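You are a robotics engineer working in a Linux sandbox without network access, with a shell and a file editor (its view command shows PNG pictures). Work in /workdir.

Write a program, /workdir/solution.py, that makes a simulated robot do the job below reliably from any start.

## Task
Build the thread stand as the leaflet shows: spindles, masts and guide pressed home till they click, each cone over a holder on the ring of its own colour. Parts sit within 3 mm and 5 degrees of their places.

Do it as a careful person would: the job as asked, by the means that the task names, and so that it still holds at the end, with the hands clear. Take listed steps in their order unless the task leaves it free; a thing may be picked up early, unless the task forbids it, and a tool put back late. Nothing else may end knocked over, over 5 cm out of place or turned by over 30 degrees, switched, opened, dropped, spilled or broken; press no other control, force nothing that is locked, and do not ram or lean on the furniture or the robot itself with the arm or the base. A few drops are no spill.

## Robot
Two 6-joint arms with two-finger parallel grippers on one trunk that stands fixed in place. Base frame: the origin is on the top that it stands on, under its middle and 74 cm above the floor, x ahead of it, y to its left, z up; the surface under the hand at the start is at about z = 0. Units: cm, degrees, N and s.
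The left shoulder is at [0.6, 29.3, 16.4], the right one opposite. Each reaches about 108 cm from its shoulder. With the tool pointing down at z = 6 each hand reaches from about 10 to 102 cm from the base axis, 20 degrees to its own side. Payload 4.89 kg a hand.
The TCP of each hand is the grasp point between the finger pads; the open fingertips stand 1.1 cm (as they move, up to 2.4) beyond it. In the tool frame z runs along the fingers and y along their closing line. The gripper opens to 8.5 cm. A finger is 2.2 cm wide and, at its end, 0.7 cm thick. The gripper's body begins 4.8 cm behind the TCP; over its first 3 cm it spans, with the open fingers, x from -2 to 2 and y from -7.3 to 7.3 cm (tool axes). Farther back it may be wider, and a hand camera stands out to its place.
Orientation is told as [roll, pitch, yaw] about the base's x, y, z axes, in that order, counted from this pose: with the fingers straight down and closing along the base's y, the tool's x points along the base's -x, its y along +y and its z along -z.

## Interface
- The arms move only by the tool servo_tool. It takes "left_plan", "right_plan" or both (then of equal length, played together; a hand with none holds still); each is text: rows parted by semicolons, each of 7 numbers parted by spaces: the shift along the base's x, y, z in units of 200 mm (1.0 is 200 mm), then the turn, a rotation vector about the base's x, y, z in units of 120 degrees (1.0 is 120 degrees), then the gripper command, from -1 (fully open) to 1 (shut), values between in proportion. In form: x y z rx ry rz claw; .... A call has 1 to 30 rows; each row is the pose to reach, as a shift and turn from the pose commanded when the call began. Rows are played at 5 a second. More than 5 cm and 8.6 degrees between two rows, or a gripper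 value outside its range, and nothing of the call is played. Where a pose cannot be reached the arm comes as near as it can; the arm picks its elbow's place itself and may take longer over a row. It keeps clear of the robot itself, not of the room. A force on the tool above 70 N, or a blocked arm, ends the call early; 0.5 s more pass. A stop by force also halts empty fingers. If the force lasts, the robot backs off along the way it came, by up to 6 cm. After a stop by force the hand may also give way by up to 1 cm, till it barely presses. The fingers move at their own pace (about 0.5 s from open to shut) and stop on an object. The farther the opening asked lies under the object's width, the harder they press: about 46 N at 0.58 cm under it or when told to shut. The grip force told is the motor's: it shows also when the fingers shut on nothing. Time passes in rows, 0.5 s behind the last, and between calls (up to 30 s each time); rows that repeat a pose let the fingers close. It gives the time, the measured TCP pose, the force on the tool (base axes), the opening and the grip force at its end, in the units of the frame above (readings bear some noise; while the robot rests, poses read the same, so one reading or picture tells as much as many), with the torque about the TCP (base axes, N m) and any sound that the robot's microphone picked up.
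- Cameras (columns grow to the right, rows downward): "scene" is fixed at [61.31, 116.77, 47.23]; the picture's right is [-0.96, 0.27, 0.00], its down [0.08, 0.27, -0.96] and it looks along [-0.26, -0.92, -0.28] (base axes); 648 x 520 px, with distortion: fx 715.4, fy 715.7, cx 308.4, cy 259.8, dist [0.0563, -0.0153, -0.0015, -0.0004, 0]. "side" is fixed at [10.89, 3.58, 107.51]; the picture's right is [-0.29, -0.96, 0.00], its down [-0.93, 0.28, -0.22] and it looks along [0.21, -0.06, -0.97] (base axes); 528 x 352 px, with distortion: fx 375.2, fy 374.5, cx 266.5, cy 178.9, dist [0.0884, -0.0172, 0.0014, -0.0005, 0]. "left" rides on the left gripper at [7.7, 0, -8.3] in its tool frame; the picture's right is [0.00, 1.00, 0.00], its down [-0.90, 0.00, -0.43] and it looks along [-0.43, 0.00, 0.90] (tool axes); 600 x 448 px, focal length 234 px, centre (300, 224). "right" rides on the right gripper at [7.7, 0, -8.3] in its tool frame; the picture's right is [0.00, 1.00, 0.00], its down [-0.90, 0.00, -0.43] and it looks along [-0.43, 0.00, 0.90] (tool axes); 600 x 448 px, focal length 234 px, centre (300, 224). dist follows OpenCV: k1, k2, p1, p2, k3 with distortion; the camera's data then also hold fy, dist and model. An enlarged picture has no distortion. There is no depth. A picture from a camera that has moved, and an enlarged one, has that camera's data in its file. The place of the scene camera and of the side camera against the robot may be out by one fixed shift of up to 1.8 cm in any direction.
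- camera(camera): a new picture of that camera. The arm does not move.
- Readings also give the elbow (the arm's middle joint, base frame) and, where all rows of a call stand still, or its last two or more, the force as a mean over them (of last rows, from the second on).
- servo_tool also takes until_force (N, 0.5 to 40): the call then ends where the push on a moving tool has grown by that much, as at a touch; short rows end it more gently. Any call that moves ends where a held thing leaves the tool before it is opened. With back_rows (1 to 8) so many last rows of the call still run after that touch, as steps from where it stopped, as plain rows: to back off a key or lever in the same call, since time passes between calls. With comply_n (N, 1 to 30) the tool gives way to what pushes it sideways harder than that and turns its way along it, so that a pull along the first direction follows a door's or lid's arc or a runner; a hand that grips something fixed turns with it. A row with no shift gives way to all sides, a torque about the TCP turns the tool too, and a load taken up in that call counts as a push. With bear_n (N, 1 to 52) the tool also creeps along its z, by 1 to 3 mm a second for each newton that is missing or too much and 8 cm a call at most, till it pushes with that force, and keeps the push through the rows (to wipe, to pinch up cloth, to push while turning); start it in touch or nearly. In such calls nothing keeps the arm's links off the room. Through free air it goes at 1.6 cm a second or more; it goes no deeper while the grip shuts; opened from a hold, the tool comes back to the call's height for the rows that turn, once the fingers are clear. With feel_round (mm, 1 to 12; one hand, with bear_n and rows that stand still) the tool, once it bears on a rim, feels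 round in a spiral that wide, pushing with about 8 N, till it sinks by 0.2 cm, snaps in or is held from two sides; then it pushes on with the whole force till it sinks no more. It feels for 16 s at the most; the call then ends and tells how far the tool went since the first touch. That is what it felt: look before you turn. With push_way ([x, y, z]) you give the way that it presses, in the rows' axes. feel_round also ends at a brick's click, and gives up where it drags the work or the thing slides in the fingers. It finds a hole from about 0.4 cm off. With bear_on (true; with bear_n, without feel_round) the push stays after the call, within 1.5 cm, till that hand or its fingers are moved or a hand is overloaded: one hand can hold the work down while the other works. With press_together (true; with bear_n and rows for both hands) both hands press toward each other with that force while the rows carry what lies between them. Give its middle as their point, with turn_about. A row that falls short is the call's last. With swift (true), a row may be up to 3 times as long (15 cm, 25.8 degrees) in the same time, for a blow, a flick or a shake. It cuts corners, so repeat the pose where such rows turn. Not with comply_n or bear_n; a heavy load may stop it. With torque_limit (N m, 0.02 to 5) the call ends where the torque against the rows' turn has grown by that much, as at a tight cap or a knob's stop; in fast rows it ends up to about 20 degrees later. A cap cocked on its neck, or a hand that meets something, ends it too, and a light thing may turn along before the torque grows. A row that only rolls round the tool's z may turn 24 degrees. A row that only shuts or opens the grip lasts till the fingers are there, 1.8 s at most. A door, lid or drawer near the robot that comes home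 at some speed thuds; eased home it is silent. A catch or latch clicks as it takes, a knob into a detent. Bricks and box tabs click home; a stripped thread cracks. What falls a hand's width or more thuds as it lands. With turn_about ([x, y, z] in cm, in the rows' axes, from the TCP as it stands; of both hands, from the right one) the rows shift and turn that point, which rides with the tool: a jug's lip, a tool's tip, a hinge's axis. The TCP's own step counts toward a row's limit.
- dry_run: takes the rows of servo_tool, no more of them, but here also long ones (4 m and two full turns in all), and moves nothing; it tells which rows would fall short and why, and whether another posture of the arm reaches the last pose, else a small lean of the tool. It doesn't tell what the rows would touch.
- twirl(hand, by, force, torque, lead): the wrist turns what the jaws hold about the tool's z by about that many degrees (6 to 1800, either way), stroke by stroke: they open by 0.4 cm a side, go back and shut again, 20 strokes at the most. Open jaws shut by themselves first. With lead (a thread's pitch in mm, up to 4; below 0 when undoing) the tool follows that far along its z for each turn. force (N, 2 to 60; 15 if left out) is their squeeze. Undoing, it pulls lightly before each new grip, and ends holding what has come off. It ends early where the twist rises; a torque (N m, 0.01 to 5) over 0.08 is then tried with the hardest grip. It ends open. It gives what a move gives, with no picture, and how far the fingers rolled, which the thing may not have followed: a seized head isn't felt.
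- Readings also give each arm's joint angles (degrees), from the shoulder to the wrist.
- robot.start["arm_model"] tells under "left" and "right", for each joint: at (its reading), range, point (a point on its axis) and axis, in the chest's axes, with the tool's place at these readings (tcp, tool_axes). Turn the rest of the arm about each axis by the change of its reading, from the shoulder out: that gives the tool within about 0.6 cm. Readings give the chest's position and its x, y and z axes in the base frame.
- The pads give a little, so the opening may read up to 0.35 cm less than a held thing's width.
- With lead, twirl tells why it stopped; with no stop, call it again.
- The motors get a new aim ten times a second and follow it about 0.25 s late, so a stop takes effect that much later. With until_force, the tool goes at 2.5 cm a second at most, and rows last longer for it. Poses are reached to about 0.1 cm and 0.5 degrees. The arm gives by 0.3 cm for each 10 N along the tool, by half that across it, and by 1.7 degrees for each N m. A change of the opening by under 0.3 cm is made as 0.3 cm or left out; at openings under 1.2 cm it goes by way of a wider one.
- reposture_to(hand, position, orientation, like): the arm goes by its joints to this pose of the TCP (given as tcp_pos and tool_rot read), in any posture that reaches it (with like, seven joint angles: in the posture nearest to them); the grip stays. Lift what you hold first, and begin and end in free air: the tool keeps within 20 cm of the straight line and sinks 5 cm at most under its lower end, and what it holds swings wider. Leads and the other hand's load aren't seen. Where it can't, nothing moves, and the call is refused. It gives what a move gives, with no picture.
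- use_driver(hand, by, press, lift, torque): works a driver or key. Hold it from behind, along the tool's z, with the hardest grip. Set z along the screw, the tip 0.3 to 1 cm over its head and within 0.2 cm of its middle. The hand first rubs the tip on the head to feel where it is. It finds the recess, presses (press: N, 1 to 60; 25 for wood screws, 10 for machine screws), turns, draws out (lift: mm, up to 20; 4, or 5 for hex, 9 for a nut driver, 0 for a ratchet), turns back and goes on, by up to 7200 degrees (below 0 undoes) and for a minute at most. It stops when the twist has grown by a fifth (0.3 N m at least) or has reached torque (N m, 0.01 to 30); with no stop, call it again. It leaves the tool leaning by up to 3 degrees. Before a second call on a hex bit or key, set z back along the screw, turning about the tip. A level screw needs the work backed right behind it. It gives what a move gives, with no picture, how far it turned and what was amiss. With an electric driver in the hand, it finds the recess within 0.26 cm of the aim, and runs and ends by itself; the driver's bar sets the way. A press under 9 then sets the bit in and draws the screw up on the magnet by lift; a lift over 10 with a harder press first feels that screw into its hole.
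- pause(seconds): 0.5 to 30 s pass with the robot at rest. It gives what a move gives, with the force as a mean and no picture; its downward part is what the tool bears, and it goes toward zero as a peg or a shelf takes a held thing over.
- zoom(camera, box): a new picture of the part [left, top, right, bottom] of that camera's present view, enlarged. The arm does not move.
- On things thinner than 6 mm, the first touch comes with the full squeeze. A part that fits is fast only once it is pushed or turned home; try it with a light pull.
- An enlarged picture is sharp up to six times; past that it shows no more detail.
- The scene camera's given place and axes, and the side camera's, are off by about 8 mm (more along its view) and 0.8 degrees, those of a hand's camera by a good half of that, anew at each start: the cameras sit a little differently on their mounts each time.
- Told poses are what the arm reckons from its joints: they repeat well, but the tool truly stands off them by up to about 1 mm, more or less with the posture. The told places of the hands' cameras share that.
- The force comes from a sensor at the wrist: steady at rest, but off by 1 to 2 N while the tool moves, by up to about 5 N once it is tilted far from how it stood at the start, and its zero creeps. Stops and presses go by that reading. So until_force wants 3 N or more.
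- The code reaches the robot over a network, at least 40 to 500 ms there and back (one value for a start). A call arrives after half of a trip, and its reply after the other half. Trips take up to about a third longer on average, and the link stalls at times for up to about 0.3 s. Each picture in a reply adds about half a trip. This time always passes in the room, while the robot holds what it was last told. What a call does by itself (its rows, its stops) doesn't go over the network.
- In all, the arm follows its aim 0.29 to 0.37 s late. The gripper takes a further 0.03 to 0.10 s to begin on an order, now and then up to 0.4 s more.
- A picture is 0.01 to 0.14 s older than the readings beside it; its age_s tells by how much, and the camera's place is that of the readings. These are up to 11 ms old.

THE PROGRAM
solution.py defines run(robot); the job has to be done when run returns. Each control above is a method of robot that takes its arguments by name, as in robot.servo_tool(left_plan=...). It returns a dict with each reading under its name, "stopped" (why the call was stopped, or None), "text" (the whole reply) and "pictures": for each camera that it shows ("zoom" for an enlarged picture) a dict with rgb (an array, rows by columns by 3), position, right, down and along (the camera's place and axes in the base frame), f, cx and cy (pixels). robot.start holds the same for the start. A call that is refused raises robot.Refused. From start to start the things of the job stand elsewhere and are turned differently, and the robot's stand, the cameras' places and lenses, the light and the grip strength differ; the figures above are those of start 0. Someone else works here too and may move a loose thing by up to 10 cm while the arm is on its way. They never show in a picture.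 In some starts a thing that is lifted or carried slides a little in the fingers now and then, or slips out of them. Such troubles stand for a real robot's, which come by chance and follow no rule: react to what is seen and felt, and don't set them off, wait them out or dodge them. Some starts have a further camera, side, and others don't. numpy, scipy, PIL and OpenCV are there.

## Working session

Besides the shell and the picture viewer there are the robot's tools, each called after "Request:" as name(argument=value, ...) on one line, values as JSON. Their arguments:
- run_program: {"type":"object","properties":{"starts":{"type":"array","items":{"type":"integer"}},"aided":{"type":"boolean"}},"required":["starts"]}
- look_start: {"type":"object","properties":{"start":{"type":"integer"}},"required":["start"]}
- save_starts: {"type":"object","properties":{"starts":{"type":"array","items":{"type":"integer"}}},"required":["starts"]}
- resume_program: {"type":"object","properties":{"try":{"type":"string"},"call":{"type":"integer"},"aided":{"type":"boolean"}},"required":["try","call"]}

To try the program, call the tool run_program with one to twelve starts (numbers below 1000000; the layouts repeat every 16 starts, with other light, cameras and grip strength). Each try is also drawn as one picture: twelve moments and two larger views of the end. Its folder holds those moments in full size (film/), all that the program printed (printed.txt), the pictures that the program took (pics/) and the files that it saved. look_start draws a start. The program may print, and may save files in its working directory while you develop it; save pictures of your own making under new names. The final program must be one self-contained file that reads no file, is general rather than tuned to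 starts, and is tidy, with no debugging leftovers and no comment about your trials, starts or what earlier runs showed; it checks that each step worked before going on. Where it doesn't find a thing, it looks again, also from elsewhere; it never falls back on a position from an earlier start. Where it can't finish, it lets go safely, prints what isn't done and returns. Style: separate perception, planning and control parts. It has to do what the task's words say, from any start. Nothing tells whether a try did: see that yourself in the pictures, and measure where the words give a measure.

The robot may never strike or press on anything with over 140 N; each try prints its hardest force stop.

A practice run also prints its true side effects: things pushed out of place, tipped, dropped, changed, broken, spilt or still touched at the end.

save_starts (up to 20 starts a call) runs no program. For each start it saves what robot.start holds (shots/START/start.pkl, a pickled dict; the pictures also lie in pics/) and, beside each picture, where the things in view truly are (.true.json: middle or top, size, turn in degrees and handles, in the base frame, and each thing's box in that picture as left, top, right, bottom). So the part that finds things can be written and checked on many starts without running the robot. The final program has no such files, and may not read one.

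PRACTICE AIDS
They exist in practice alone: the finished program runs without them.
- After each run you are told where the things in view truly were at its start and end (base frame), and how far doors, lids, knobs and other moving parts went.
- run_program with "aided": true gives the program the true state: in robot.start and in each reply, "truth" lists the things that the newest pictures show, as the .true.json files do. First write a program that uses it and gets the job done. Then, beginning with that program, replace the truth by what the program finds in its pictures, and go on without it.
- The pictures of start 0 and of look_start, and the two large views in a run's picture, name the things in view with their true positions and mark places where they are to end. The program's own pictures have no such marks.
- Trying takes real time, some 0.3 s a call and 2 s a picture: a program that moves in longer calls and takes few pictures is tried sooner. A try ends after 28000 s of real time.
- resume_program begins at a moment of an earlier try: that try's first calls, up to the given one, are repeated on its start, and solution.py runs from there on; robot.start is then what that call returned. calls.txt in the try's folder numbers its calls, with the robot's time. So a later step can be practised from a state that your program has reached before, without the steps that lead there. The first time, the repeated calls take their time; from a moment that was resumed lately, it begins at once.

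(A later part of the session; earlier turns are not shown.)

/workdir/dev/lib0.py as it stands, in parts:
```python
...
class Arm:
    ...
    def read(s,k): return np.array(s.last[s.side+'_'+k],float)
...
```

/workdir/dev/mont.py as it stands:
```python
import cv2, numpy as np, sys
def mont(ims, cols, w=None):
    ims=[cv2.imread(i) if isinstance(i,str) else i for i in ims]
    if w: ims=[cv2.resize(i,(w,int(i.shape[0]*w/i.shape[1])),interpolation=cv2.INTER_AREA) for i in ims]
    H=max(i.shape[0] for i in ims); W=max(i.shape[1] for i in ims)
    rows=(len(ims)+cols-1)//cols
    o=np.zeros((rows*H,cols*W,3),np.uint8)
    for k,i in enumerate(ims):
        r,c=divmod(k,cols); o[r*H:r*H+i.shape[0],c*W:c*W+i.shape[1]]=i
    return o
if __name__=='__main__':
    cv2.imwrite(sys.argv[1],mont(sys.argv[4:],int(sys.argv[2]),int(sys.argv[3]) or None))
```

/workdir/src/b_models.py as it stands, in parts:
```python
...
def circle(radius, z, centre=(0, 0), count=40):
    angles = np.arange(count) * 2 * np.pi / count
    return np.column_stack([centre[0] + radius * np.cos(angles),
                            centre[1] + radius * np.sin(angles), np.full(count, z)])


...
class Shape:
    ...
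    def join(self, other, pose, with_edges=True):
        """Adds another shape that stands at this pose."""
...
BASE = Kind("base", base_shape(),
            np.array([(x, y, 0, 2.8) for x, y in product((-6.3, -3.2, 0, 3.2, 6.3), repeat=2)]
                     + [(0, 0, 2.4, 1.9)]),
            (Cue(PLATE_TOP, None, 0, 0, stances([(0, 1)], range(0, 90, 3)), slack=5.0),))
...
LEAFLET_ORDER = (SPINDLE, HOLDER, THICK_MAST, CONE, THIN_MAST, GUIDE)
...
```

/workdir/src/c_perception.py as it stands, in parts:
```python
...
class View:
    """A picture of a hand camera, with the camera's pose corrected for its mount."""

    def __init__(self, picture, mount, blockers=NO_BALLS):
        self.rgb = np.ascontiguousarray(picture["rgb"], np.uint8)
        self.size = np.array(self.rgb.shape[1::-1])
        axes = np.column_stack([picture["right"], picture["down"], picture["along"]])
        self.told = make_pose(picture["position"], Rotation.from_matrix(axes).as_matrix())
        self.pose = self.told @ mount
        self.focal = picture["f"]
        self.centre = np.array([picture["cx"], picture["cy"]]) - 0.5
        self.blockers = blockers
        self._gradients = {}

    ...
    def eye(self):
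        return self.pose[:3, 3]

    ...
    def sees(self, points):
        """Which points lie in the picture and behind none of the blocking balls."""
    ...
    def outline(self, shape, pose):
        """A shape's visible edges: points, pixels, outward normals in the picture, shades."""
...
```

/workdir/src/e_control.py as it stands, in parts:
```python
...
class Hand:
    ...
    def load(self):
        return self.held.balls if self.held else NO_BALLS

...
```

Request:
run_program(starts=[0], aided=true)

```text
start 0: the program ran to its end; ended at 349 s after 273 calls; force stops 0; side effects: none; picture: runs/006_start0/film.png
truly, at the start (base frame, cm): thread stand base middle [26.5, -4.4, 1.8], turned -23.0 degrees; cone holder middle [8.4, -21.3, 1.8], turned 81.0 degrees; thread cone middle [44.0, -7.1, 5.1], turned 35.0 degrees; cone holder middle [28.7, -33.5, 2.6], turned 144.0 degrees; thread cone middle [38.9, 40.0, 5.6], turned 120.0 degrees; cone holder middle [18.8, -41.6, 2.2], turned 33.0 degrees; thread cone middle [35.7, 21.4, 5.9], turned 170.0 degrees; cone holder middle [27.2, -45.8, 2.6], turned 110.0 degrees; thread cone middle [53.4, 23.3, 5.6], turned -102.0 degrees; spindle middle [34.5, -24.6, 4.9], turned 90.0 degrees; spindle middle [34.5, -31.2, 4.9], turned 90.0 degrees; spindle middle [34.5, -37.8, 4.9], turned 90.0 degrees; spindle middle [34.5, -44.4, 4.9], turned 90.0 degrees; thick mast middle [44.0, -29.0, 7.0], turned -90.0 degrees; thin mast middle [44.0, -40.0, 6.7], turned -90.0 degrees; thread guide middle [8.1, 23.0, 1.6], turned -91.0 degrees
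truly, at the end (base frame, cm): thread stand base middle [26.4, -4.4, 1.8], turned -22.0 degrees; cone holder middle [8.4, -21.3, 1.8], turned 81.0 degrees; thread cone middle [44.0, -7.1, 5.1], turned 35.0 degrees; cone holder middle [28.7, -33.5, 2.6], turned 144.0 degrees; thread cone middle [38.9, 40.0, 5.6], turned 120.0 degrees; cone holder middle [18.8, -41.6, 2.2], turned 33.0 degrees; thread cone middle [35.7, 21.4, 5.9], turned 170.0 degrees; cone holder middle [27.2, -45.8, 2.6], turned 110.0 degrees; thread cone middle [53.4, 23.3, 5.6], turned -102.0 degrees; spindle middle [34.5, -24.6, 4.9], turned 90.0 degrees; spindle middle [23.8, 1.9, 5.5], turned 99.0 degrees; spindle middle [29.0, -10.7, 5.5], turned 111.0 degrees; spindle middle [20.2, -7.0, 5.5], turned 114.0 degrees; thick mast middle [44.0, -29.0, 7.0], turned -90.0 degrees; thin mast middle [44.0, -40.0, 6.7], turned -90.0 degrees; thread guide middle [8.1, 23.0, 1.6], turned -91.0 degrees
-37.35   4.56] tilt 11.9 ERR [  0.04 -12.75  -0.34] true tilt 0
  #220 confirm spindle sup 0.15 moved [-0.03 -0.38  0.06 -1.75 -0.49  0.66] [ 34.47 -37.61   4.59] tilt 13.7 ERR [ -0.03 -13.01  -0.31] true tilt 0
spindle on the blue ring: it is no longer where it was seen
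  #225 recognise spindle/0 at [32.54 -1.11  0.8 ] sup 0.25 
  #226 recognise spindle/0 at [ 34.61 -44.85   0.8 ] sup 0.56 [ 34.63 -43.31   4.33] tilt 16.1 ERR [  0.13 -18.71  -0.57] true tilt 0
  #227 recognise spindle/0 at [ 34.4  -38.25   0.8 ] sup 0.94 [ 34.52 -37.33   4.52] tilt 12.1 ERR [  0.02 -12.73  -0.38] true tilt 0
  #233 confirm spindle sup 0.18 moved [-0.08  0.13  0.04  2.52 -0.47  0.38] [ 34.41 -37.38   4.59] tilt 9.6 ERR [ -0.09 -12.78  -0.31] true tilt 0
spindle on the blue ring: it is no longer where it was seen
  #238 recognise spindle/0 at [ 34.61 -44.85   0.8 ] sup 0.52 [ 34.6  -43.28   4.34] tilt 15.9 ERR [  0.1  -18.68  -0.56] true tilt 0
  #239 recognise spindle/0 at [32.75 -1.11  0.8 ] sup 0.25 
  #240 recognise spindle/0 at [ 34.4  -38.24   0.8 ] sup 0.92 [ 34.54 -37.33   4.49] tilt 12.0 ERR [  0.04 -12.73  -0.41] true tilt 0
  #246 confirm spindle sup 0.16 moved [-0.07  0.15  0.11  2.61 -0.74  1.04] [ 34.4  -37.37   4.63] tilt 9.5 ERR [ -0.1  -12.77  -0.27] true tilt 0
spindle on the blue ring: it is no longer where it was seen
  #251 recognise spindle/0 at [ 34.6  -44.85   0.8 ] sup 0.53 [ 34.64 -43.34   4.29] tilt 16.3 ERR [  0.14 -18.74  -0.61] true tilt 0
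  #252 recognise spindle/0 at [32.75 -1.11  0.8 ] sup 0.25 
  #253 recognise spindle/0 at [ 34.4  -38.04   0.8 ] sup 0.93 [ 34.53 -37.36   4.45] tilt 12.0 ERR [  0.03 -12.76  -0.45] true tilt 0
  #259 confirm spindle sup 0.15 moved [-0.06  0.12  0.02  2.78 -0.03  0.7 ] [ 34.45 -37.43   4.5 ] tilt 9.3 ERR [ -0.05 -12.83  -0.4 ] true tilt 0
spindle on the blue ring: it is no longer where it was seen
  #264 recognise spindle/0 at [ 34.6  -44.85   0.8 ] sup 0.49 [ 34.68 -43.31   4.39] tilt 16.9 ERR [  0.18 -18.71  -0.51] true tilt 0
  #265 recognise spindle/0 at [32.75 -1.11  0.8 ] sup 0.26 
  #266 recognise spindle/0 at [ 34.6  -38.04   0.8 ] sup 0.92 [ 34.55 -37.34   4.5 ] tilt 11.9 ERR [  0.05 -12.74  -0.4 ] true tilt 0
  #272 confirm spindle sup 0.14 moved [-0.1   0.08 -0.03  1.53 -0.89  0.38] [ 34.38 -37.36   4.49] tilt 10.5 ERR [ -0.12 -12.76  -0.41] true tilt 0
spindle on the blue ring: it is no longer where it was seen
Stopped: the spindle on the blue ring could not be set.
END calls 273 t 349.0 real 425
```

```bash
cd /workdir && head -130 runs/006_start0/printed.txt | cut -c1-190; wc -l src/*
```

```text
  #6 recognise base/0 at [25.8 -4.2  2. ] sup 0.95 [26.1  -4.43  1.96] tilt 0.3 ERR [-0.4  -0.03  0.16] true tilt 0 dyaw 0.7
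  calibrate 4 4 [-0.18 -0.43  0.18] [-0.24 -0.11  0.21] [26.46 -4.47  1.79] tilt 0.1 ERR [-0.04 -0.07 -0.01] true tilt 0 dyaw 0.5
  calibrate 4 4 [-0.22 -0.    0.05] [0.24 0.18 0.31] [26.47 -4.45  1.81] tilt 0.1 ERR [-0.03 -0.05  0.01] true tilt 0 dyaw 0.6
  #38 recognise cone/0 at [24.66 -1.16  4.4 ] sup 0.26 
  #39 recognise cone/0 at [43.77 -7.91  4.4 ] sup 0.84 [44.02 -7.22  5.14] tilt 0.7 ERR [ 0.02 -0.12  0.04] true tilt 0
  #40 recognise thick mast/0 at [ 45.01 -28.83  11.2 ] sup 0.86 [ 44.07 -29.02   6.42] tilt 1.5 ERR [ 0.07 -0.02 -0.58] true tilt 0 dyaw -0.6
  #41 recognise thin mast/0 at [ 30.37 -15.25  10.4 ] sup 0.31 
  #42 recognise thin mast/0 at [ 23.67 -12.3   10.4 ] sup 0.30 
  #43 recognise thin mast/0 at [ 49.04 -19.14  10.4 ] sup 0.39 
  #44 recognise thin mast/0 at [ 43.91 -39.69  10.4 ] sup 0.70 [ 44.08 -40.09   6.8 ] tilt 1.3 ERR [ 0.08 -0.09  0.1 ] true tilt 0 dyaw 0.9
  #45 recognise spindle/0 at [32.75 -1.31  0.8 ] sup 0.25 
  #46 recognise spindle/0 at [55.86  6.11  0.8 ] sup 0.35 
  #47 recognise spindle/0 at [ 34.6  -44.64   0.8 ] sup 0.76 [ 34.55 -44.58   4.83] tilt 1.4 ERR [ 0.05 -0.18 -0.07] true tilt 0
  #48 recognise spindle/0 at [ 34.6  -37.84   0.8 ] sup 0.62 [ 34.54 -37.96   4.39] tilt 0.4 ERR [ 0.04 -0.16 -0.51] true tilt 0
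  #49 recognise spindle/0 at [ 34.6  -24.84   0.8 ] sup 0.48 [ 34.5  -24.48   4.76] tilt 17.9 ERR [ 0.    0.12 -0.14] true tilt 0
  #50 recognise spindle/0 at [56.48  9.    0.8 ] sup 0.18 
  #51 recognise spindle/1 at [ 29.17 -33.34   6.8 ] sup 0.18 
  #52 recognise spindle/1 at [21.83 -9.76  6.8 ] sup 0.28 
  #53 recognise spindle/1 at [33.01 -5.22  6.8 ] sup 0.23 
  #54 recognise spindle/1 at [25.15 -1.9   6.8 ] sup 0.27 
  #55 recognise spindle/1 at [ 29.69 -12.91   6.8 ] sup 0.38 
  #56 recognise spindle/1 at [ 27.77 -44.87   6.8 ] sup 0.31 
  #57 recognise cone holder/0 at [ 19.52 -41.46   1.8 ] sup 0.89 [ 18.95 -41.63   2.44] tilt 16.0 ERR [ 0.15 -0.03  0.24] true tilt 16
  #58 recognise cone holder/0 at [ 27.97 -45.48   1.8 ] sup 0.83 [ 27.29 -45.8    2.83] tilt 0.6 ERR [0.09 0.   0.23] true tilt 0
  #59 recognise cone holder/0 at [56.31  7.8   1.8 ] sup 0.35 
  #60 recognise cone holder/0 at [55.91  4.58  1.8 ] sup 0.61 [55.45  5.09  2.22] tilt 158.7 ERR [26.75 38.59 -0.38] true tilt 0
  #61 recognise cone holder/0 at [ 29.98 -33.42   1.8 ] sup 0.55 [ 29.14 -33.91   2.1 ] tilt 164.5 ERR [ 0.44 -0.41 -0.5 ] true tilt 0
  #62 recognise cone holder/0 at [24.35  0.76  1.8 ] sup 0.37 
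  #63 recognise guide/0 at [ 52.8 -16.5   2.8] sup 0.20 
  #64 recognise guide/0 at [ 64.55 -45.27   2.8 ] sup 0.27 
  #65 recognise guide/0 at [ 29.31 -11.4    2.8 ] sup 0.16 
  #66 recognise guide/0 at [23.44  4.06  2.8 ] sup 0.22 
  #67 recognise guide/0 at [53.2   5.04  2.8 ] sup 0.18 
  #68 recognise guide/0 at [ 34.6  -23.54   2.8 ] sup 0.20 
  #72 recognise cone/0 at [52.97 23.23  4.4 ] sup 0.93 [53.43 23.27  5.66] tilt 12.8 ERR [ 0.03 -0.03  0.06] true tilt 14
  #73 recognise cone/0 at [38.74 39.15  4.4 ] sup 0.93 [38.86 39.91  5.7 ] tilt 12.7 ERR [-0.04 -0.09  0.1 ] true tilt 13
  #74 recognise cone/0 at [33.12  1.13  4.4 ] sup 0.33 
  #75 recognise cone/0 at [35.36 22.29  4.4 ] sup 0.85 [35.71 21.45  6.03] tilt 1.1 ERR [0.01 0.05 0.13] true tilt 0
  #76 recognise spindle/0 at [32.94 -2.59  0.8 ] sup 0.16 
  #77 recognise spindle/0 at [ 31.09 -12.49   0.8 ] sup 0.16 
  #78 recognise spindle/0 at [22.01 -8.78  0.8 ] sup 0.16 
  #79 recognise spindle/0 at [ 26.96 -12.29   0.8 ] sup 0.20 
  #80 recognise spindle/0 at [17.88 -7.75  0.8 ] sup 0.20 
  #81 recognise spindle/0 at [ 56.46 -20.95   0.8 ] sup 0.42 [ 55.71 -18.48   4.5 ] tilt 16.8 ERR [21.21  6.12 -0.4 ] true tilt 0
  #82 recognise spindle/1 at [25.2   4.97  6.8 ] sup 0.23 
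  #83 recognise spindle/1 at [29.74 -6.2   6.8 ] sup 0.17 
  #84 recognise spindle/1 at [21.88 -2.89  6.8 ] sup 0.16 
  #85 recognise spindle/1 at [33.06  1.66  6.8 ] sup 0.24 
  #86 recognise spindle/1 at [ 53.32 -13.54   6.8 ] sup 0.34 
  #87 recognise spindle/1 at [54.36  4.62  6.8 ] sup 0.40 
  #88 recognise cone holder/0 at [ 55.11 -14.43   1.8 ] sup 0.48 [ 54.1  -14.29   2.6 ] tilt 155.0 ERR [25.4  19.21 -0.  ] true tilt 0
  #89 recognise cone holder/0 at [26.36 -5.99  1.8 ] sup 0.28 
  #90 recognise cone holder/0 at [ 29.17 -10.01   1.8 ] sup 0.27 
  #91 recognise cone holder/0 at [21.73 -6.39  1.8 ] sup 0.32 
  #92 recognise cone holder/0 at [24.14  3.06  1.8 ] sup 0.32 
  #93 recognise cone holder/0 at [ 59.73 -20.26   1.8 ] sup 0.55 [ 59.15 -20.6    2.38] tilt 89.0 ERR [30.45 12.9  -0.22] true tilt 0
  #94 recognise guide/0 at [53.59  7.48  2.8 ] sup 0.25 
  #95 recognise guide/0 at [20.7  -6.03  2.8 ] sup 0.17 
  #96 recognise guide/0 at [23.45  6.11  2.8 ] sup 0.22 
  #97 recognise guide/0 at [58.1   4.34  2.8 ] sup 0.09 
  #98 recognise guide/0 at [ 53.59 -18.56   2.8 ] sup 0.23 
  #99 recognise guide/0 at [53.4   2.78  2.8 ] sup 0.21 
  #103 recognise spindle/0 at [33.13 -1.42  0.8 ] sup 0.20 
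  #104 recognise spindle/0 at [ 34.58 -38.17   0.8 ] sup 0.60 [ 34.55 -37.88   4.43] tilt 20.8 ERR [ 0.05 -0.08 -0.47] true tilt 0
  #105 recognise spindle/0 at [ 34.78 -44.78   0.8 ] sup 0.08 
  #106 recognise spindle/0 at [ 34.58 -31.56   0.8 ] sup 0.68 [ 34.69 -31.4    4.61] tilt 2.0 ERR [ 0.19 -0.2  -0.29] true tilt 0
  #107 recognise spindle/0 at [ 34.58 -24.75   0.8 ] sup 0.75 [ 33.57 -24.23   4.59] tilt 18.2 ERR [-0.93  0.37 -0.31] true tilt 0
  #108 recognise cone holder/0 at [  9.33 -21.61   1.8 ] sup 0.96 [  8.45 -21.42   2.08] tilt 0.7 ERR [ 0.05 -0.12  0.28] true tilt 0
  #109 recognise guide/0 at [ 7.53 23.05  2.8 ] sup 0.69 [ 8.13 22.73  1.68] tilt 1.1 ERR [ 0.03 -0.27  0.08] true tilt 0 dyaw -0.1
== spindle on the green ring  (#113 t=110 real=156)
  #117 confirm spindle sup 0.80 moved [-0.11  0.26  0.39  1.41 -0.46 -0.54] [ 34.55 -31.24   5.  ] tilt 1.8 ERR [ 0.05 -0.04  0.1 ] true tilt 0
    #119 right {'until_force': 6}  [34.57, -31.14, 8.11] F [0.3, -0.2, -0.5] op 3.24 
  #120 confirm spindle sup 0.73 moved [ 0.04  0.01 -0.08 -0.04 -0.03 -0.59] [ 34.58 -31.23   4.92] tilt 1.8 ERR [ 0.08 -0.03  0.02] true tilt 0
  #121 grip right op 0.82 posture [-4.77 27.4   8.11 -0.33 -0.48  2.97] in hand [-0.01 -0.07  2.49] [ 0.03 -0.01 -1.  ]
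  #126 measure_stand base sup 0.98 moved [ 0.   -0.    0.01 -0.02 -0.   -0.11] [26.48 -4.46  1.81] tilt 0.0 ERR [-0.02 -0.06  0.01] true tilt 0 dyaw 0.5
  #127 side_view base sup 0.96 moved [ 0.11 -0.06  0.04 -0.04  0.01  0.07] [26.58 -4.52  1.85] tilt 0.1 ERR [ 0.08 -0.12  0.05] true tilt 0 dyaw 0.6
  #128 measure_held spindle sup 0.57 moved [-0.17 -0.03 -0.03 -0.14  1.62 -0.32] [23.86  1.74  9.68] tilt 1.6 ERR [ 0.06 -0.06 -0.02] true tilt 2
    #131 right {'until_force': 5} stop [23.86, 1.88, 8.71] F [0.5, -0.4, -2.7] op 0.82 {'heard': 'snap'}
== spindle on the red ring  (#133 t=140 real=193)
  #138 confirm spindle sup 0.76 moved [ 0.1   0.18  0.15  0.59 -1.55 -0.41] [ 34.53 -44.44   4.99] tilt 1.8 ERR [ 0.03 -0.04  0.09] true tilt 0
    #140 right {'until_force': 6}  [34.48, -44.41, 8.07] F [0.3, 0.3, -0.2] op 3.24 
  #141 confirm spindle sup 0.67 moved [ 0.04 -0.01 -0.08  0.    0.03 -0.89] [ 34.58 -44.45   4.91] tilt 1.8 ERR [ 0.08 -0.05  0.01] true tilt 0
  #142 grip right op 0.82 posture [-33.18  25.2    8.06   0.13   0.39   3.98] in hand [-0.09  0.    2.45] [ 0.03  0.01 -1.  ]
  #147 measure_stand base sup 0.90 moved [-0.04  0.03  0.01 -0.04 -0.02  0.1 ] [26.44 -4.43  1.81] tilt 0.0 ERR [ 0.04 -0.03  0.01] true tilt 0 dyaw -0.4
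  #148 side_view base sup 0.85 moved [ 0.13 -0.1   0.05 -0.01  0.02  0.07] [26.57 -4.53  1.86] tilt 0.1 ERR [ 0.17 -0.13  0.06] true tilt 0 dyaw -0.3
  #149 measure_held spindle sup 0.48 moved [-0.28  0.01 -0.   -0.27  2.25  0.39] [20.12 -7.02  9.75] tilt 2.3 ERR [ 0.02 -0.02  0.05] true tilt 2
    #152 right {'until_force': 5} stop [20.18, -7.1, 9.6] F [-0.2, 0.2, -0.6] op 0.82 
    #154 right {'until_force': 10} stop [20.15, -7.09, 8.68] F [0.1, 0.7, 0.0] op 0.82 {'heard': 'snap'}
== spindle on the yellow ring  (#156 t=174 real=236)
  #160 confirm spindle sup 0.71 moved [-0.18  0.22  0.14  1.47  2.76  1.23] [ 34.56 -37.84   4.53] tilt 2.8 ERR [ 0.06 -0.04 -0.37] true tilt 0
    #162 right {'until_force': 6}  [34.59, -37.85, 7.71] F [0.3, 0.4, -0.4] op 3.24 
  #163 confirm spindle sup 0.59 moved [-0.03  0.01  0.23 -0.27 -0.48 -0.29] [ 34.49 -37.82   4.76] tilt 2.2 ERR [-0.01 -0.02 -0.14] true tilt 0
  #164 grip right op 0.82 posture [-19.27  25.64   7.66   0.01  -0.1   -6.03] in hand [ 0.1  -0.01  2.2 ] [-0.04  0.   -1.  ]
  #169 measure_stand base sup 0.84 moved [-0.03 -0.04 -0.01 -0.03 -0.02  0.06] [26.4  -4.47  1.79] tilt 0.0 ERR [ 0.   -0.07 -0.01] true tilt 0 dyaw -0.3
  #170 side_view base sup 0.83 moved [ 0.15 -0.07  0.06 -0.02  0.01  0.1 ] [26.56 -4.54  1.85] tilt 0.0 ERR [ 0.16 -0.14  0.05] true tilt 0 dyaw -0.2
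  #171 measure_held spindle sup 0.50 moved [ 0.15 -0.03  0.17  0.28 -2.12 -0.4 ] [ 29.07 -10.78   9.81] tilt 1.9 ERR [-0.03 -0.08  0.01] true tilt 2
    #174 right {'until_force': 5} stop [29.13, -10.59, 8.36] F [1.0, -0.2, 0.3] op 0.82 
    #175 right {'until_force': 12} stop [29.16, -10.64, 8.25] F [0.0, -2.4, -2.7] op 0.82 {'heard': 'snap'}
== spindle on the blue ring  (#177 t=203 real=275)
  #181 confirm spindle sup 0.43 moved [ 0.7  -0.32 -0.88  0.64  2.41  0.98] [ 34.42 -24.62   3.76] tilt 15.7 ERR [-0.08 -0.02 -1.14] true tilt 0
spindle on the blue ring: it is no longer where it was seen
  #186 recognise spindle/0 at [ 34.61 -44.85   0.8 ] sup 0.44 [ 34.58 -43.34   4.12] tilt 16.4 ERR [  0.08 -18.74  -0.78] true tilt 0
  #187 recognise spindle/0 at [32.75 -1.32  0.8 ] sup 0.25 
  #188 recognise spindle/0 at [ 34.61 -38.04   0.8 ] sup 0.93 [ 34.53 -37.33   4.51] tilt 11.9 ERR [  0.03 -12.73  -0.39] true tilt 0
  #194 confirm spindle sup 0.14 moved [-0.06  0.14  0.05  1.32 -1.09  0.88] [ 34.39 -37.28   4.57] tilt 10.8 ERR [ -0.11 -12.68  -0.33] true tilt 0
spindle on the blue ring: it is no longer where it was seen
  #199 recognise spindle/0 at [ 34.61 -44.85   0.8 ] sup 0.60 [ 34.65 -43.34   4.29] tilt 16.6 ERR [  0.15 -18.74  -0.61] true tilt 0
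  #200 recognise spindle/0 at [32.75 -1.11  0.8 ] sup 0.26 
  #201 recognise spindle/0 at [ 34.4  -38.25   0.8 ] sup 0.93 [ 34.52 -37.32   4.51] tilt 12.2 ERR [  0.02 -12.72  -0.39] true tilt 0
  #207 confirm spindle sup 0.15 moved [-0.02  0.12  0.03  2.64 -0.7   0.73] [ 34.45 -37.38   4.58] tilt 9.6 ERR [ -0.05 -12.78  -0.32] true tilt 0
spindle on the blue ring: it is no longer where it was seen
  #212 recognise spindle/0 at [ 34.6  -44.85   0.8 ] sup 0.57 [ 34.62 -43.34   4.29] tilt 15.8 ERR [  0.12 -18.74  -0.61] true tilt 0
  #213 recognise spindle/0 at [32.74 -1.1   0.8 ] sup 0.27 
  #214 recognise spindle/0 at [ 34.4  -38.04   0.8 ] sup 0.92 [ 34.54 -37.35   4.56] tilt 11.9 ERR [  0.04 -12.75  -0.34] true tilt 0
  #220 confirm spindle sup 0.15 moved [-0.03 -0.38  0.06 -1.75 -0.49  0.66] [ 34.47 -37.61   4.59] tilt 13.7 ERR [ -0.03 -13.01  -0.31] true tilt 0
spindle on the blue ring: it is no longer where it was seen
  #225 recognise spindle/0 at [32.54 -1.11  0.8 ] sup 0.25 
  #226 recognise spindle/0 at [ 34.61 -44.85   0.8 ] sup 0.56 [ 34.63 -43.31   4.33] tilt 16.1 ERR [  0.13 -18.71  -0.57] true tilt 0
  #227 recognise spindle/0 at [ 34.4  -38.25   0.8 ] sup 0.94 [ 34.52 -37.33   4.52] tilt 12.1 ERR [  0.02 -12.73  -0.38] true tilt 0
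  #233 confirm spindle sup 0.18 moved [-0.08  0.13  0.04  2.52 -0.47  0.38] [ 34.41 -37.38   4.59] tilt 9.6 ERR [ -0.09 -12.78  -0.31] true tilt 0
spindle on the blue ring: it is no longer where it was seen
  #238 recognise spindle/0 at [ 34.61 -44.85   0.8 ] sup 0.52 [ 34.6  -43.28   4.34] tilt 15.9 ERR [  0.1  -18.68  -0.56] true tilt 0
  #239 recognise spindle/0 at [32.75 -1.11  0.8 ] sup 0.25 
  #240 recognise spindle/0 at [ 34.4  -38.24   0.8 ] sup 0.92 [ 34.54 -37.33   4.49] tilt 12.0 ERR [  0.04 -12.73  -0.41] true tilt 0
  #246 confirm spindle sup 0.16 moved [-0.07  0.15  0.11  2.61 -0.74  1.04] [ 34.4  -37.37   4.63] tilt 9.5 ERR [ -0.1  -12.77  -0.27] true tilt 0
spindle on the blue ring: it is no longer where it was seen
  #251 recognise spindle/0 at [ 34.6  -44.85   0.8 ] sup 0.53 [ 34.64 -43.34   4.29] tilt 16.3 ERR [  0.14 -18.74  -0.61] true tilt 0
  #252 recognise spindle/0 at [32.75 -1.11  0.8 ] sup 0.25 
  #253 recognise spindle/0 at [ 34.4  -38.04   0.8 ] sup 0.93 [ 34.53 -37.36   4.45] tilt 12.0 ERR [  0.03 -12.76  -0.45] true tilt 0
  #259 confirm spindle sup 0.15 moved [-0.06  0.12  0.02  2.78 -0.03  0.7 ] [ 34.45 -37.43   4.5 ] tilt 9.3 ERR [ -0.05 -12.83  -0.4 ] true tilt 0
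   98 src/a_head.py
  271 src/b_models.py
  287 src/c_perception.py
  353 src/d_planning.py
  174 src/e_control.py
  269 src/f_job.py
 1452 total
```

```bash
cd /workdir && cat > dev/ev.py <<'EOF'
import pickle,time,sys,json,glob,os
exec(''.join(open(f).read() for f in sorted(glob.glob('/workdir/src/[a-f]_*.py'))))
from mont import mont
np.set_printoptions(suppress=True,linewidth=200,precision=2)
KN={k.name:k for k in (BASE,)+LEAFLET_ORDER}
NAMES = {'spindle':'spindle','cone holder':'cone holder','cone':'thread cone','thick mast':'thick mast','thin mast':'thin mast','guide':'thread guide','base':'thread stand base'}
class Run:
    def __init__(s,n):
        s.dir=glob.glob('/workdir/runs/%03d_*'%int(n))[0]; s.ev=pickle.load(open(s.dir+'/ev.pkl','rb'))
    def view(s,d):
        rgb=cv2.imread(glob.glob(s.dir+'/pics/%03d_*.png'%(d['n']+1))[0])[:,:,::-1]
        T=d['told']; v=View(dict(rgb=rgb,right=T[:3,0],down=T[:3,1],along=T[:3,2],position=T[:3,3],f=d['focal'],cx=d['centre'][0]+.5,cy=d['centre'][1]+.5),np.eye(4))
        v.pose=d['pose'].copy(); v.blockers=d['blockers'].astype(float); v.n=d['n']; return v
    def of(s,tag): return [e for e in s.ev if e[0]==tag]
def draw(view,shape,pose,txt='',col=(0,255,0)):
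    im=view.rgb[:,:,::-1].copy()
    if pose is not None:
        P,U,_,_=view.outline(shape,pose)[:4]
        for u,ok in zip(U,view.sees(P)): 
            if abs(u).max()<3000: cv2.circle(im,(int(u[0]*8),int(u[1]*8)),6,col if ok else (0,0,255),-1,cv2.LINE_AA,3)
    cv2.putText(im,txt,(5,25),0,.8,(0,255,255),2); return im
EOF
cat > dev/s1.py <<'EOF'
from ev import *
R=Run(6); seen=set(); ims=[]
for e in R.of('spots'):
    if e[4]['n'] not in seen and len(seen)<4: seen.add(e[4]['n']); ims.append(draw(R.view(e[4]),None,None,str(e[4]['n'])))
cv2.imwrite('a.png',mont(ims,2,700))
ims=[]
for e in R.of('rec'):
    if e[3]['n'] in (47,48,49,60,61,104,107,188,109): ims.append(draw(R.view(e[3]),KN[e[1]].shape,e[5][0],'%d %.2f'%(e[3]['n'],e[5][1])))
for e in R.of('fit'):
    if e[3][-1]['n'] in (149,181):
        for d in e[3]: ims.append(draw(R.view(d),KN[e[2]].shape,e[8][0],'%d %.2f'%(d['n'],e[8][1])))
cv2.imwrite('b.png',mont(ims,3,560))
EOF
cd dev && python3 s1.py
```

```text
Traceback (most recent call last):
  File "/workdir/dev/s1.py", line 4, in <module>
    if e[4]['n'] not in seen and len(seen)<4: seen.add(e[4]['n']); ims.append(draw(R.view(e[4]),None,None,str(e[4]['n'])))
                                                                                   ~~~~~~^^^^^^
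  File "/workdir/dev/ev.py", line 11, in view
    rgb=cv2.imread(glob.glob(s.dir+'/pics/%03d_*.png'%(d['n']+1))[0])[:,:,::-1]
                   ~~~~~~~~~~~~~~~~~~~~~~~~~~~~~~~~~~~~~~~~~~~~~~^^^
IndexError: list index out of range
```

View /workdir/dev/a.png

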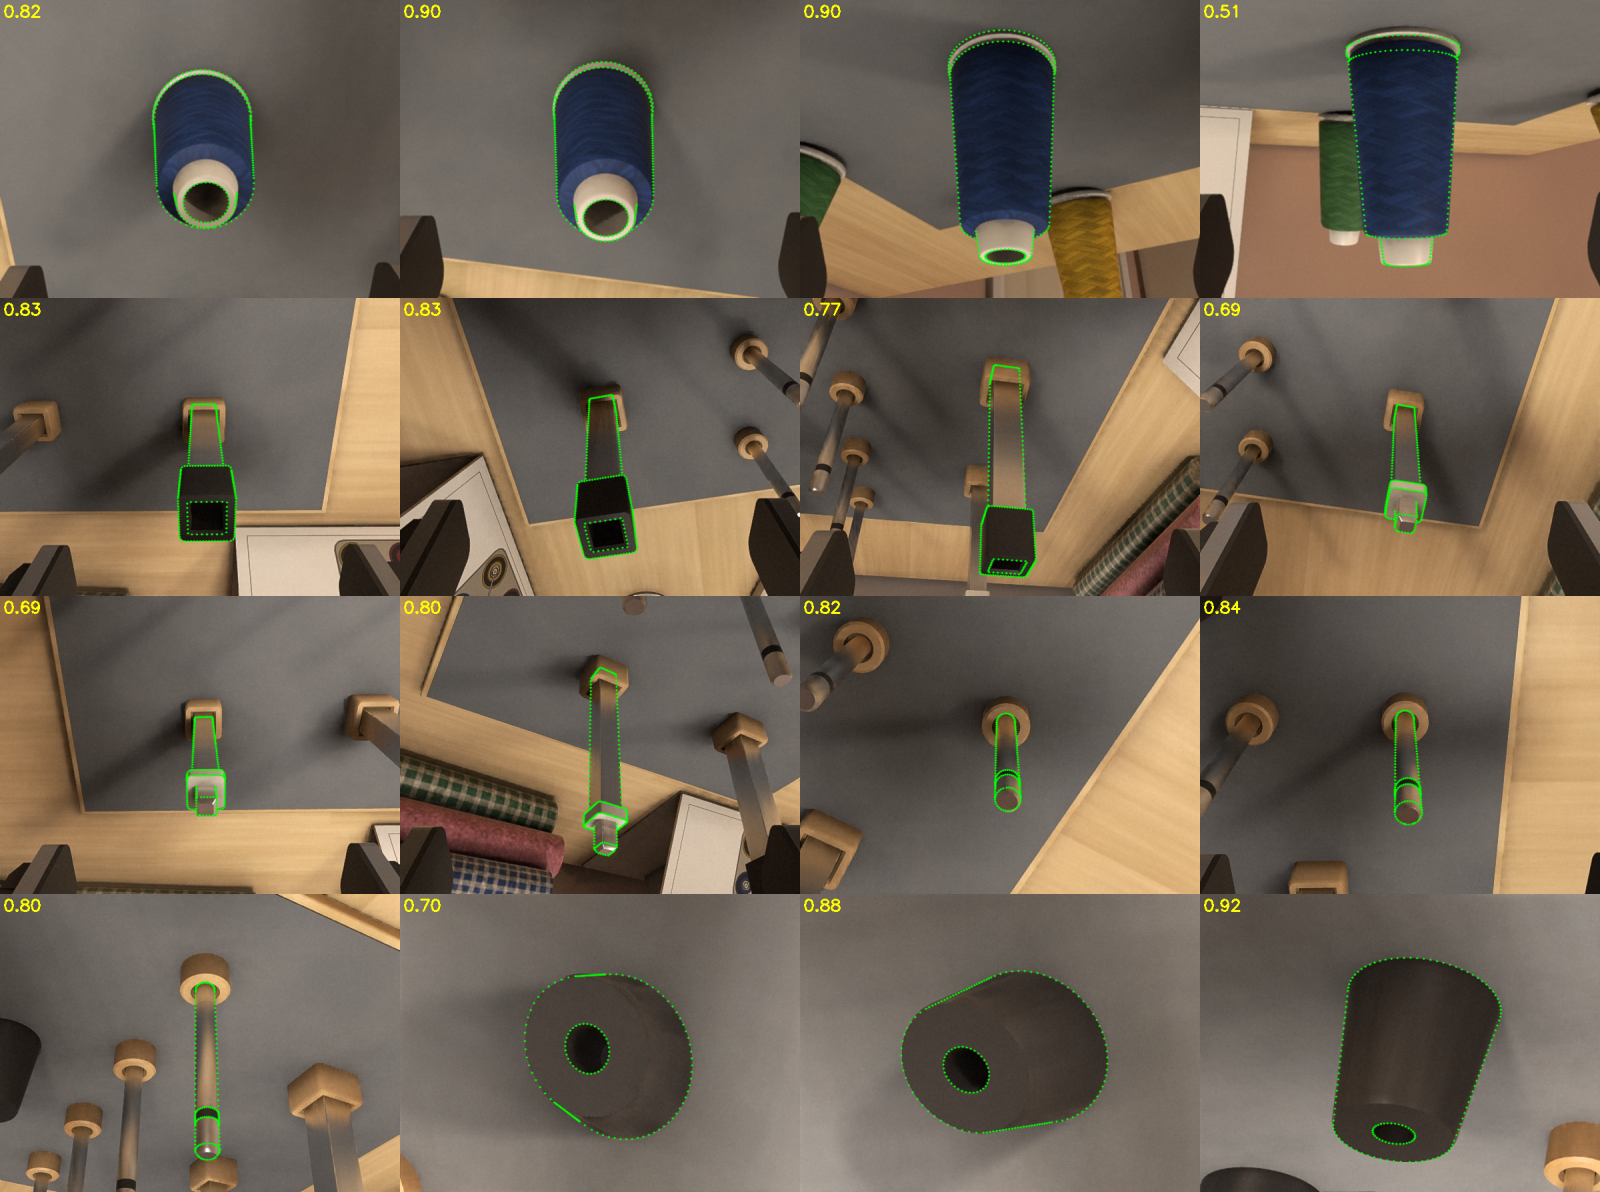

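View /workdir/dev/b.png

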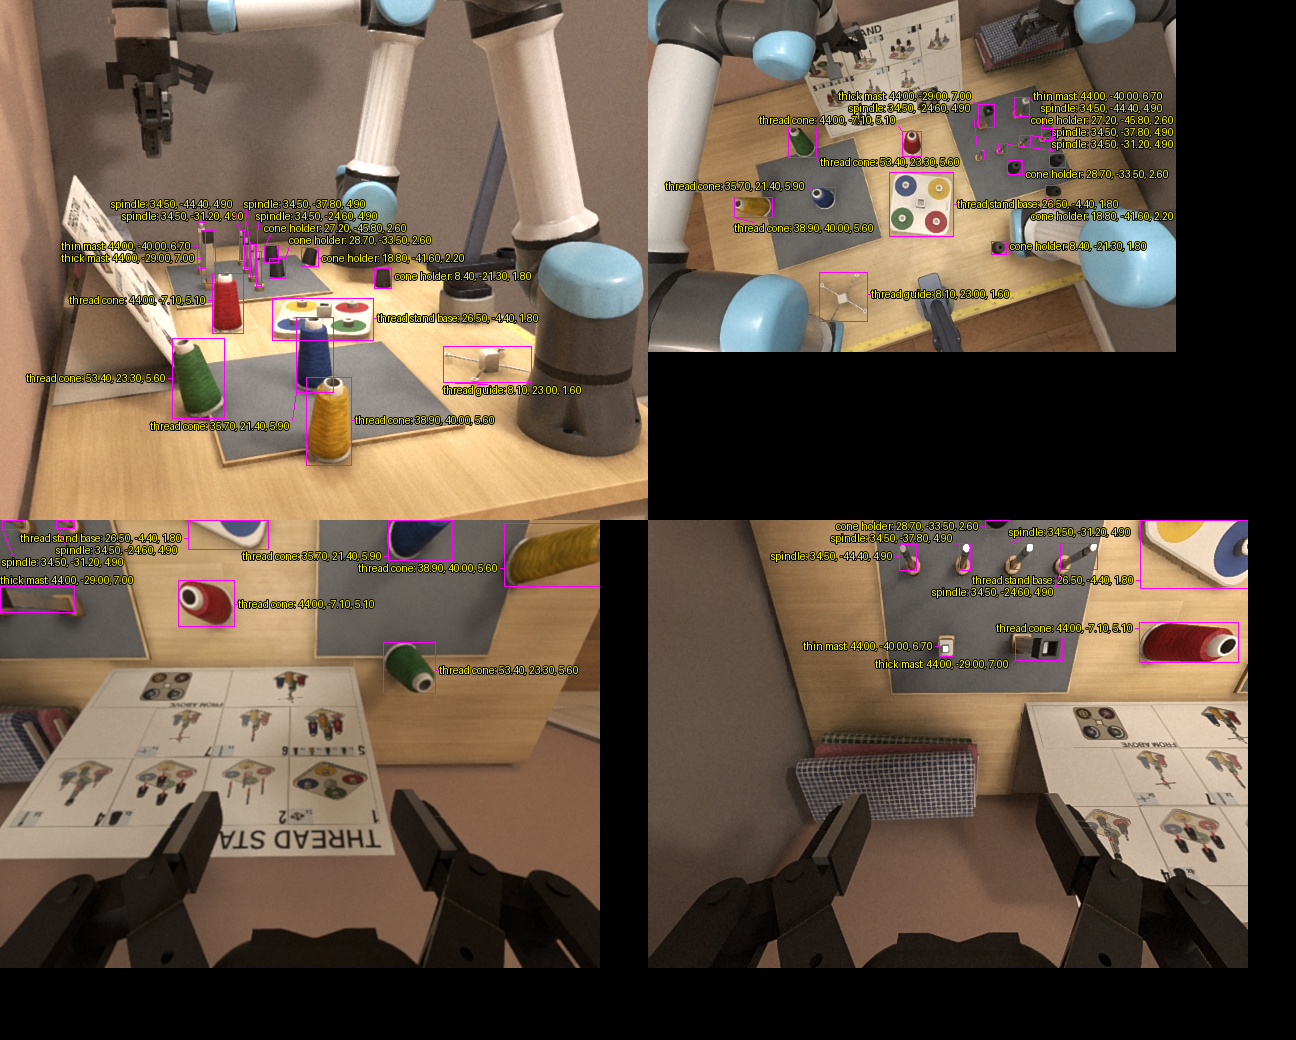

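```bash
cd /workdir && ls runs/006_start0/pics | grep png | tr '\n' ' '; du -sh runs/006_start0/*; grep -n -E "camera|zoom" runs/006_start0/calls.txt | head -14
```

```text
000_left.png 000_right.png 000_scene.png 000_side.png 006_right.png 007_zoom.png 013_zoom.png 016_zoom.png 020_zoom.png 024_zoom.png 031_zoom.png 034_zoom.png 038_zoom.png 042_zoom.png 045_right.png 047_zoom.png 048_zoom.png 049_zoom.png 050_zoom.png 051_zoom.png 052_zoom.png 053_zoom.png 055_zoom.png 056_zoom.png 057_zoom.png 058_zoom.png 059_zoom.png 060_zoom.png 061_zoom.png 062_zoom.png 063_zoom.png 064_zoom.png 066_zoom.png 067_zoom.png 068_zoom.png 069_zoom.png 070_zoom.png 071_zoom.png 072_zoom.png 073_zoom.png 074_zoom.png 075_zoom.png 076_zoom.png 078_zoom.png 079_zoom.png 080_zoom.png 084_left.png 085_zoom.png 086_zoom.png 087_zoom.png 088_zoom.png 089_zoom.png 090_zoom.png 092_zoom.png 093_zoom.png 094_zoom.png 095_zoom.png 096_zoom.png 097_zoom.png 098_zoom.png 099_zoom.png 100_zoom.png 101_zoom.png 102_zoom.png 104_zoom.png 105_zoom.png 106_zoom.png 107_zoom.png 108_zoom.png 109_zoom.png 110_zoom.png 111_zoom.png 112_zoom.png 113_zoom.png 115_zoom.png 118_right.png 119_zoom.png 120_zoom.png 122_zoom.png 123_zoom.png 124_zoom.png 125_zoom.png 126_zoom.png 137_zoom.png 140_zoom.png 148_zoom.png 149_zoom.png 150_zoom.png 162_zoom.png 165_zoom.png 172_zoom.png 173_zoom.png 174_zoom.png 187_zoom.png 190_zoom.png 197_zoom.png 198_zoom.png 199_zoom.png 210_zoom.png 215_right.png 216_zoom.png 217_zoom.png 218_zoom.png 225_zoom.png 229_right.png 230_zoom.png 231_zoom.png 232_zoom.png 239_zoom.png 244_right.png 245_zoom.png 246_zoom.png 247_zoom.png 254_zoom.png 258_right.png 259_zoom.png 260_zoom.png 261_zoom.png 268_zoom.png 272_right.png 273_zoom.png 274_zoom.png 275_zoom.png 282_zoom.png 286_right.png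 287_zoom.png 288_zoom.png 290_zoom.png 296_zoom.png 301_right.png 302_zoom.png 303_zoom.png 304_zoom.png 310_zoom.png 8.0K	runs/006_start0/calls.txt
1.6M	runs/006_start0/ev.pkl
2.6M	runs/006_start0/film
1.3M	runs/006_start0/film.png
48M	runs/006_start0/pics
16K	runs/006_start0/printed.txt
72K	runs/006_start0/solution.py
5:5 8.7 s camera
6:6 9.0 s zoom
11:11 15.0 s zoom
14:14 19.1 s zoom
17:17 23.1 s zoom
20:20 27.2 s zoom
25:25 37.7 s zoom
28:28 41.8 s zoom
31:31 45.8 s zoom
34:34 50.1 s zoom
37:37 55.0 s camera
38:38 55.2 s zoom
39:39 56.0 s zoom
40:40 57.2 s zoom
```

```bash
cd /workdir/dev && python3 - <<'EOF'
s=open('ev.py').read()
s=s.replace("""'rb'))
    def view""","""'rb'))
        fs=sorted((f for f in glob.glob(s.dir+'/pics/*.png') if '/000_' not in f),key=lambda f:int(f.split('/')[-1].split('_')[0]))
        s.files=dict(zip([e[1] for e in s.ev if e[0]=='call' and e[2] in('camera','zoom')],fs))
    def view""")
s=s.replace("glob.glob(s.dir+'/pics/%03d_*.png'%(d['n']+1))[0]","s.files[d['n']]")
open('ev.py','w').write(s)
EOF
python3 s1.py
```

```text
(no output)
```

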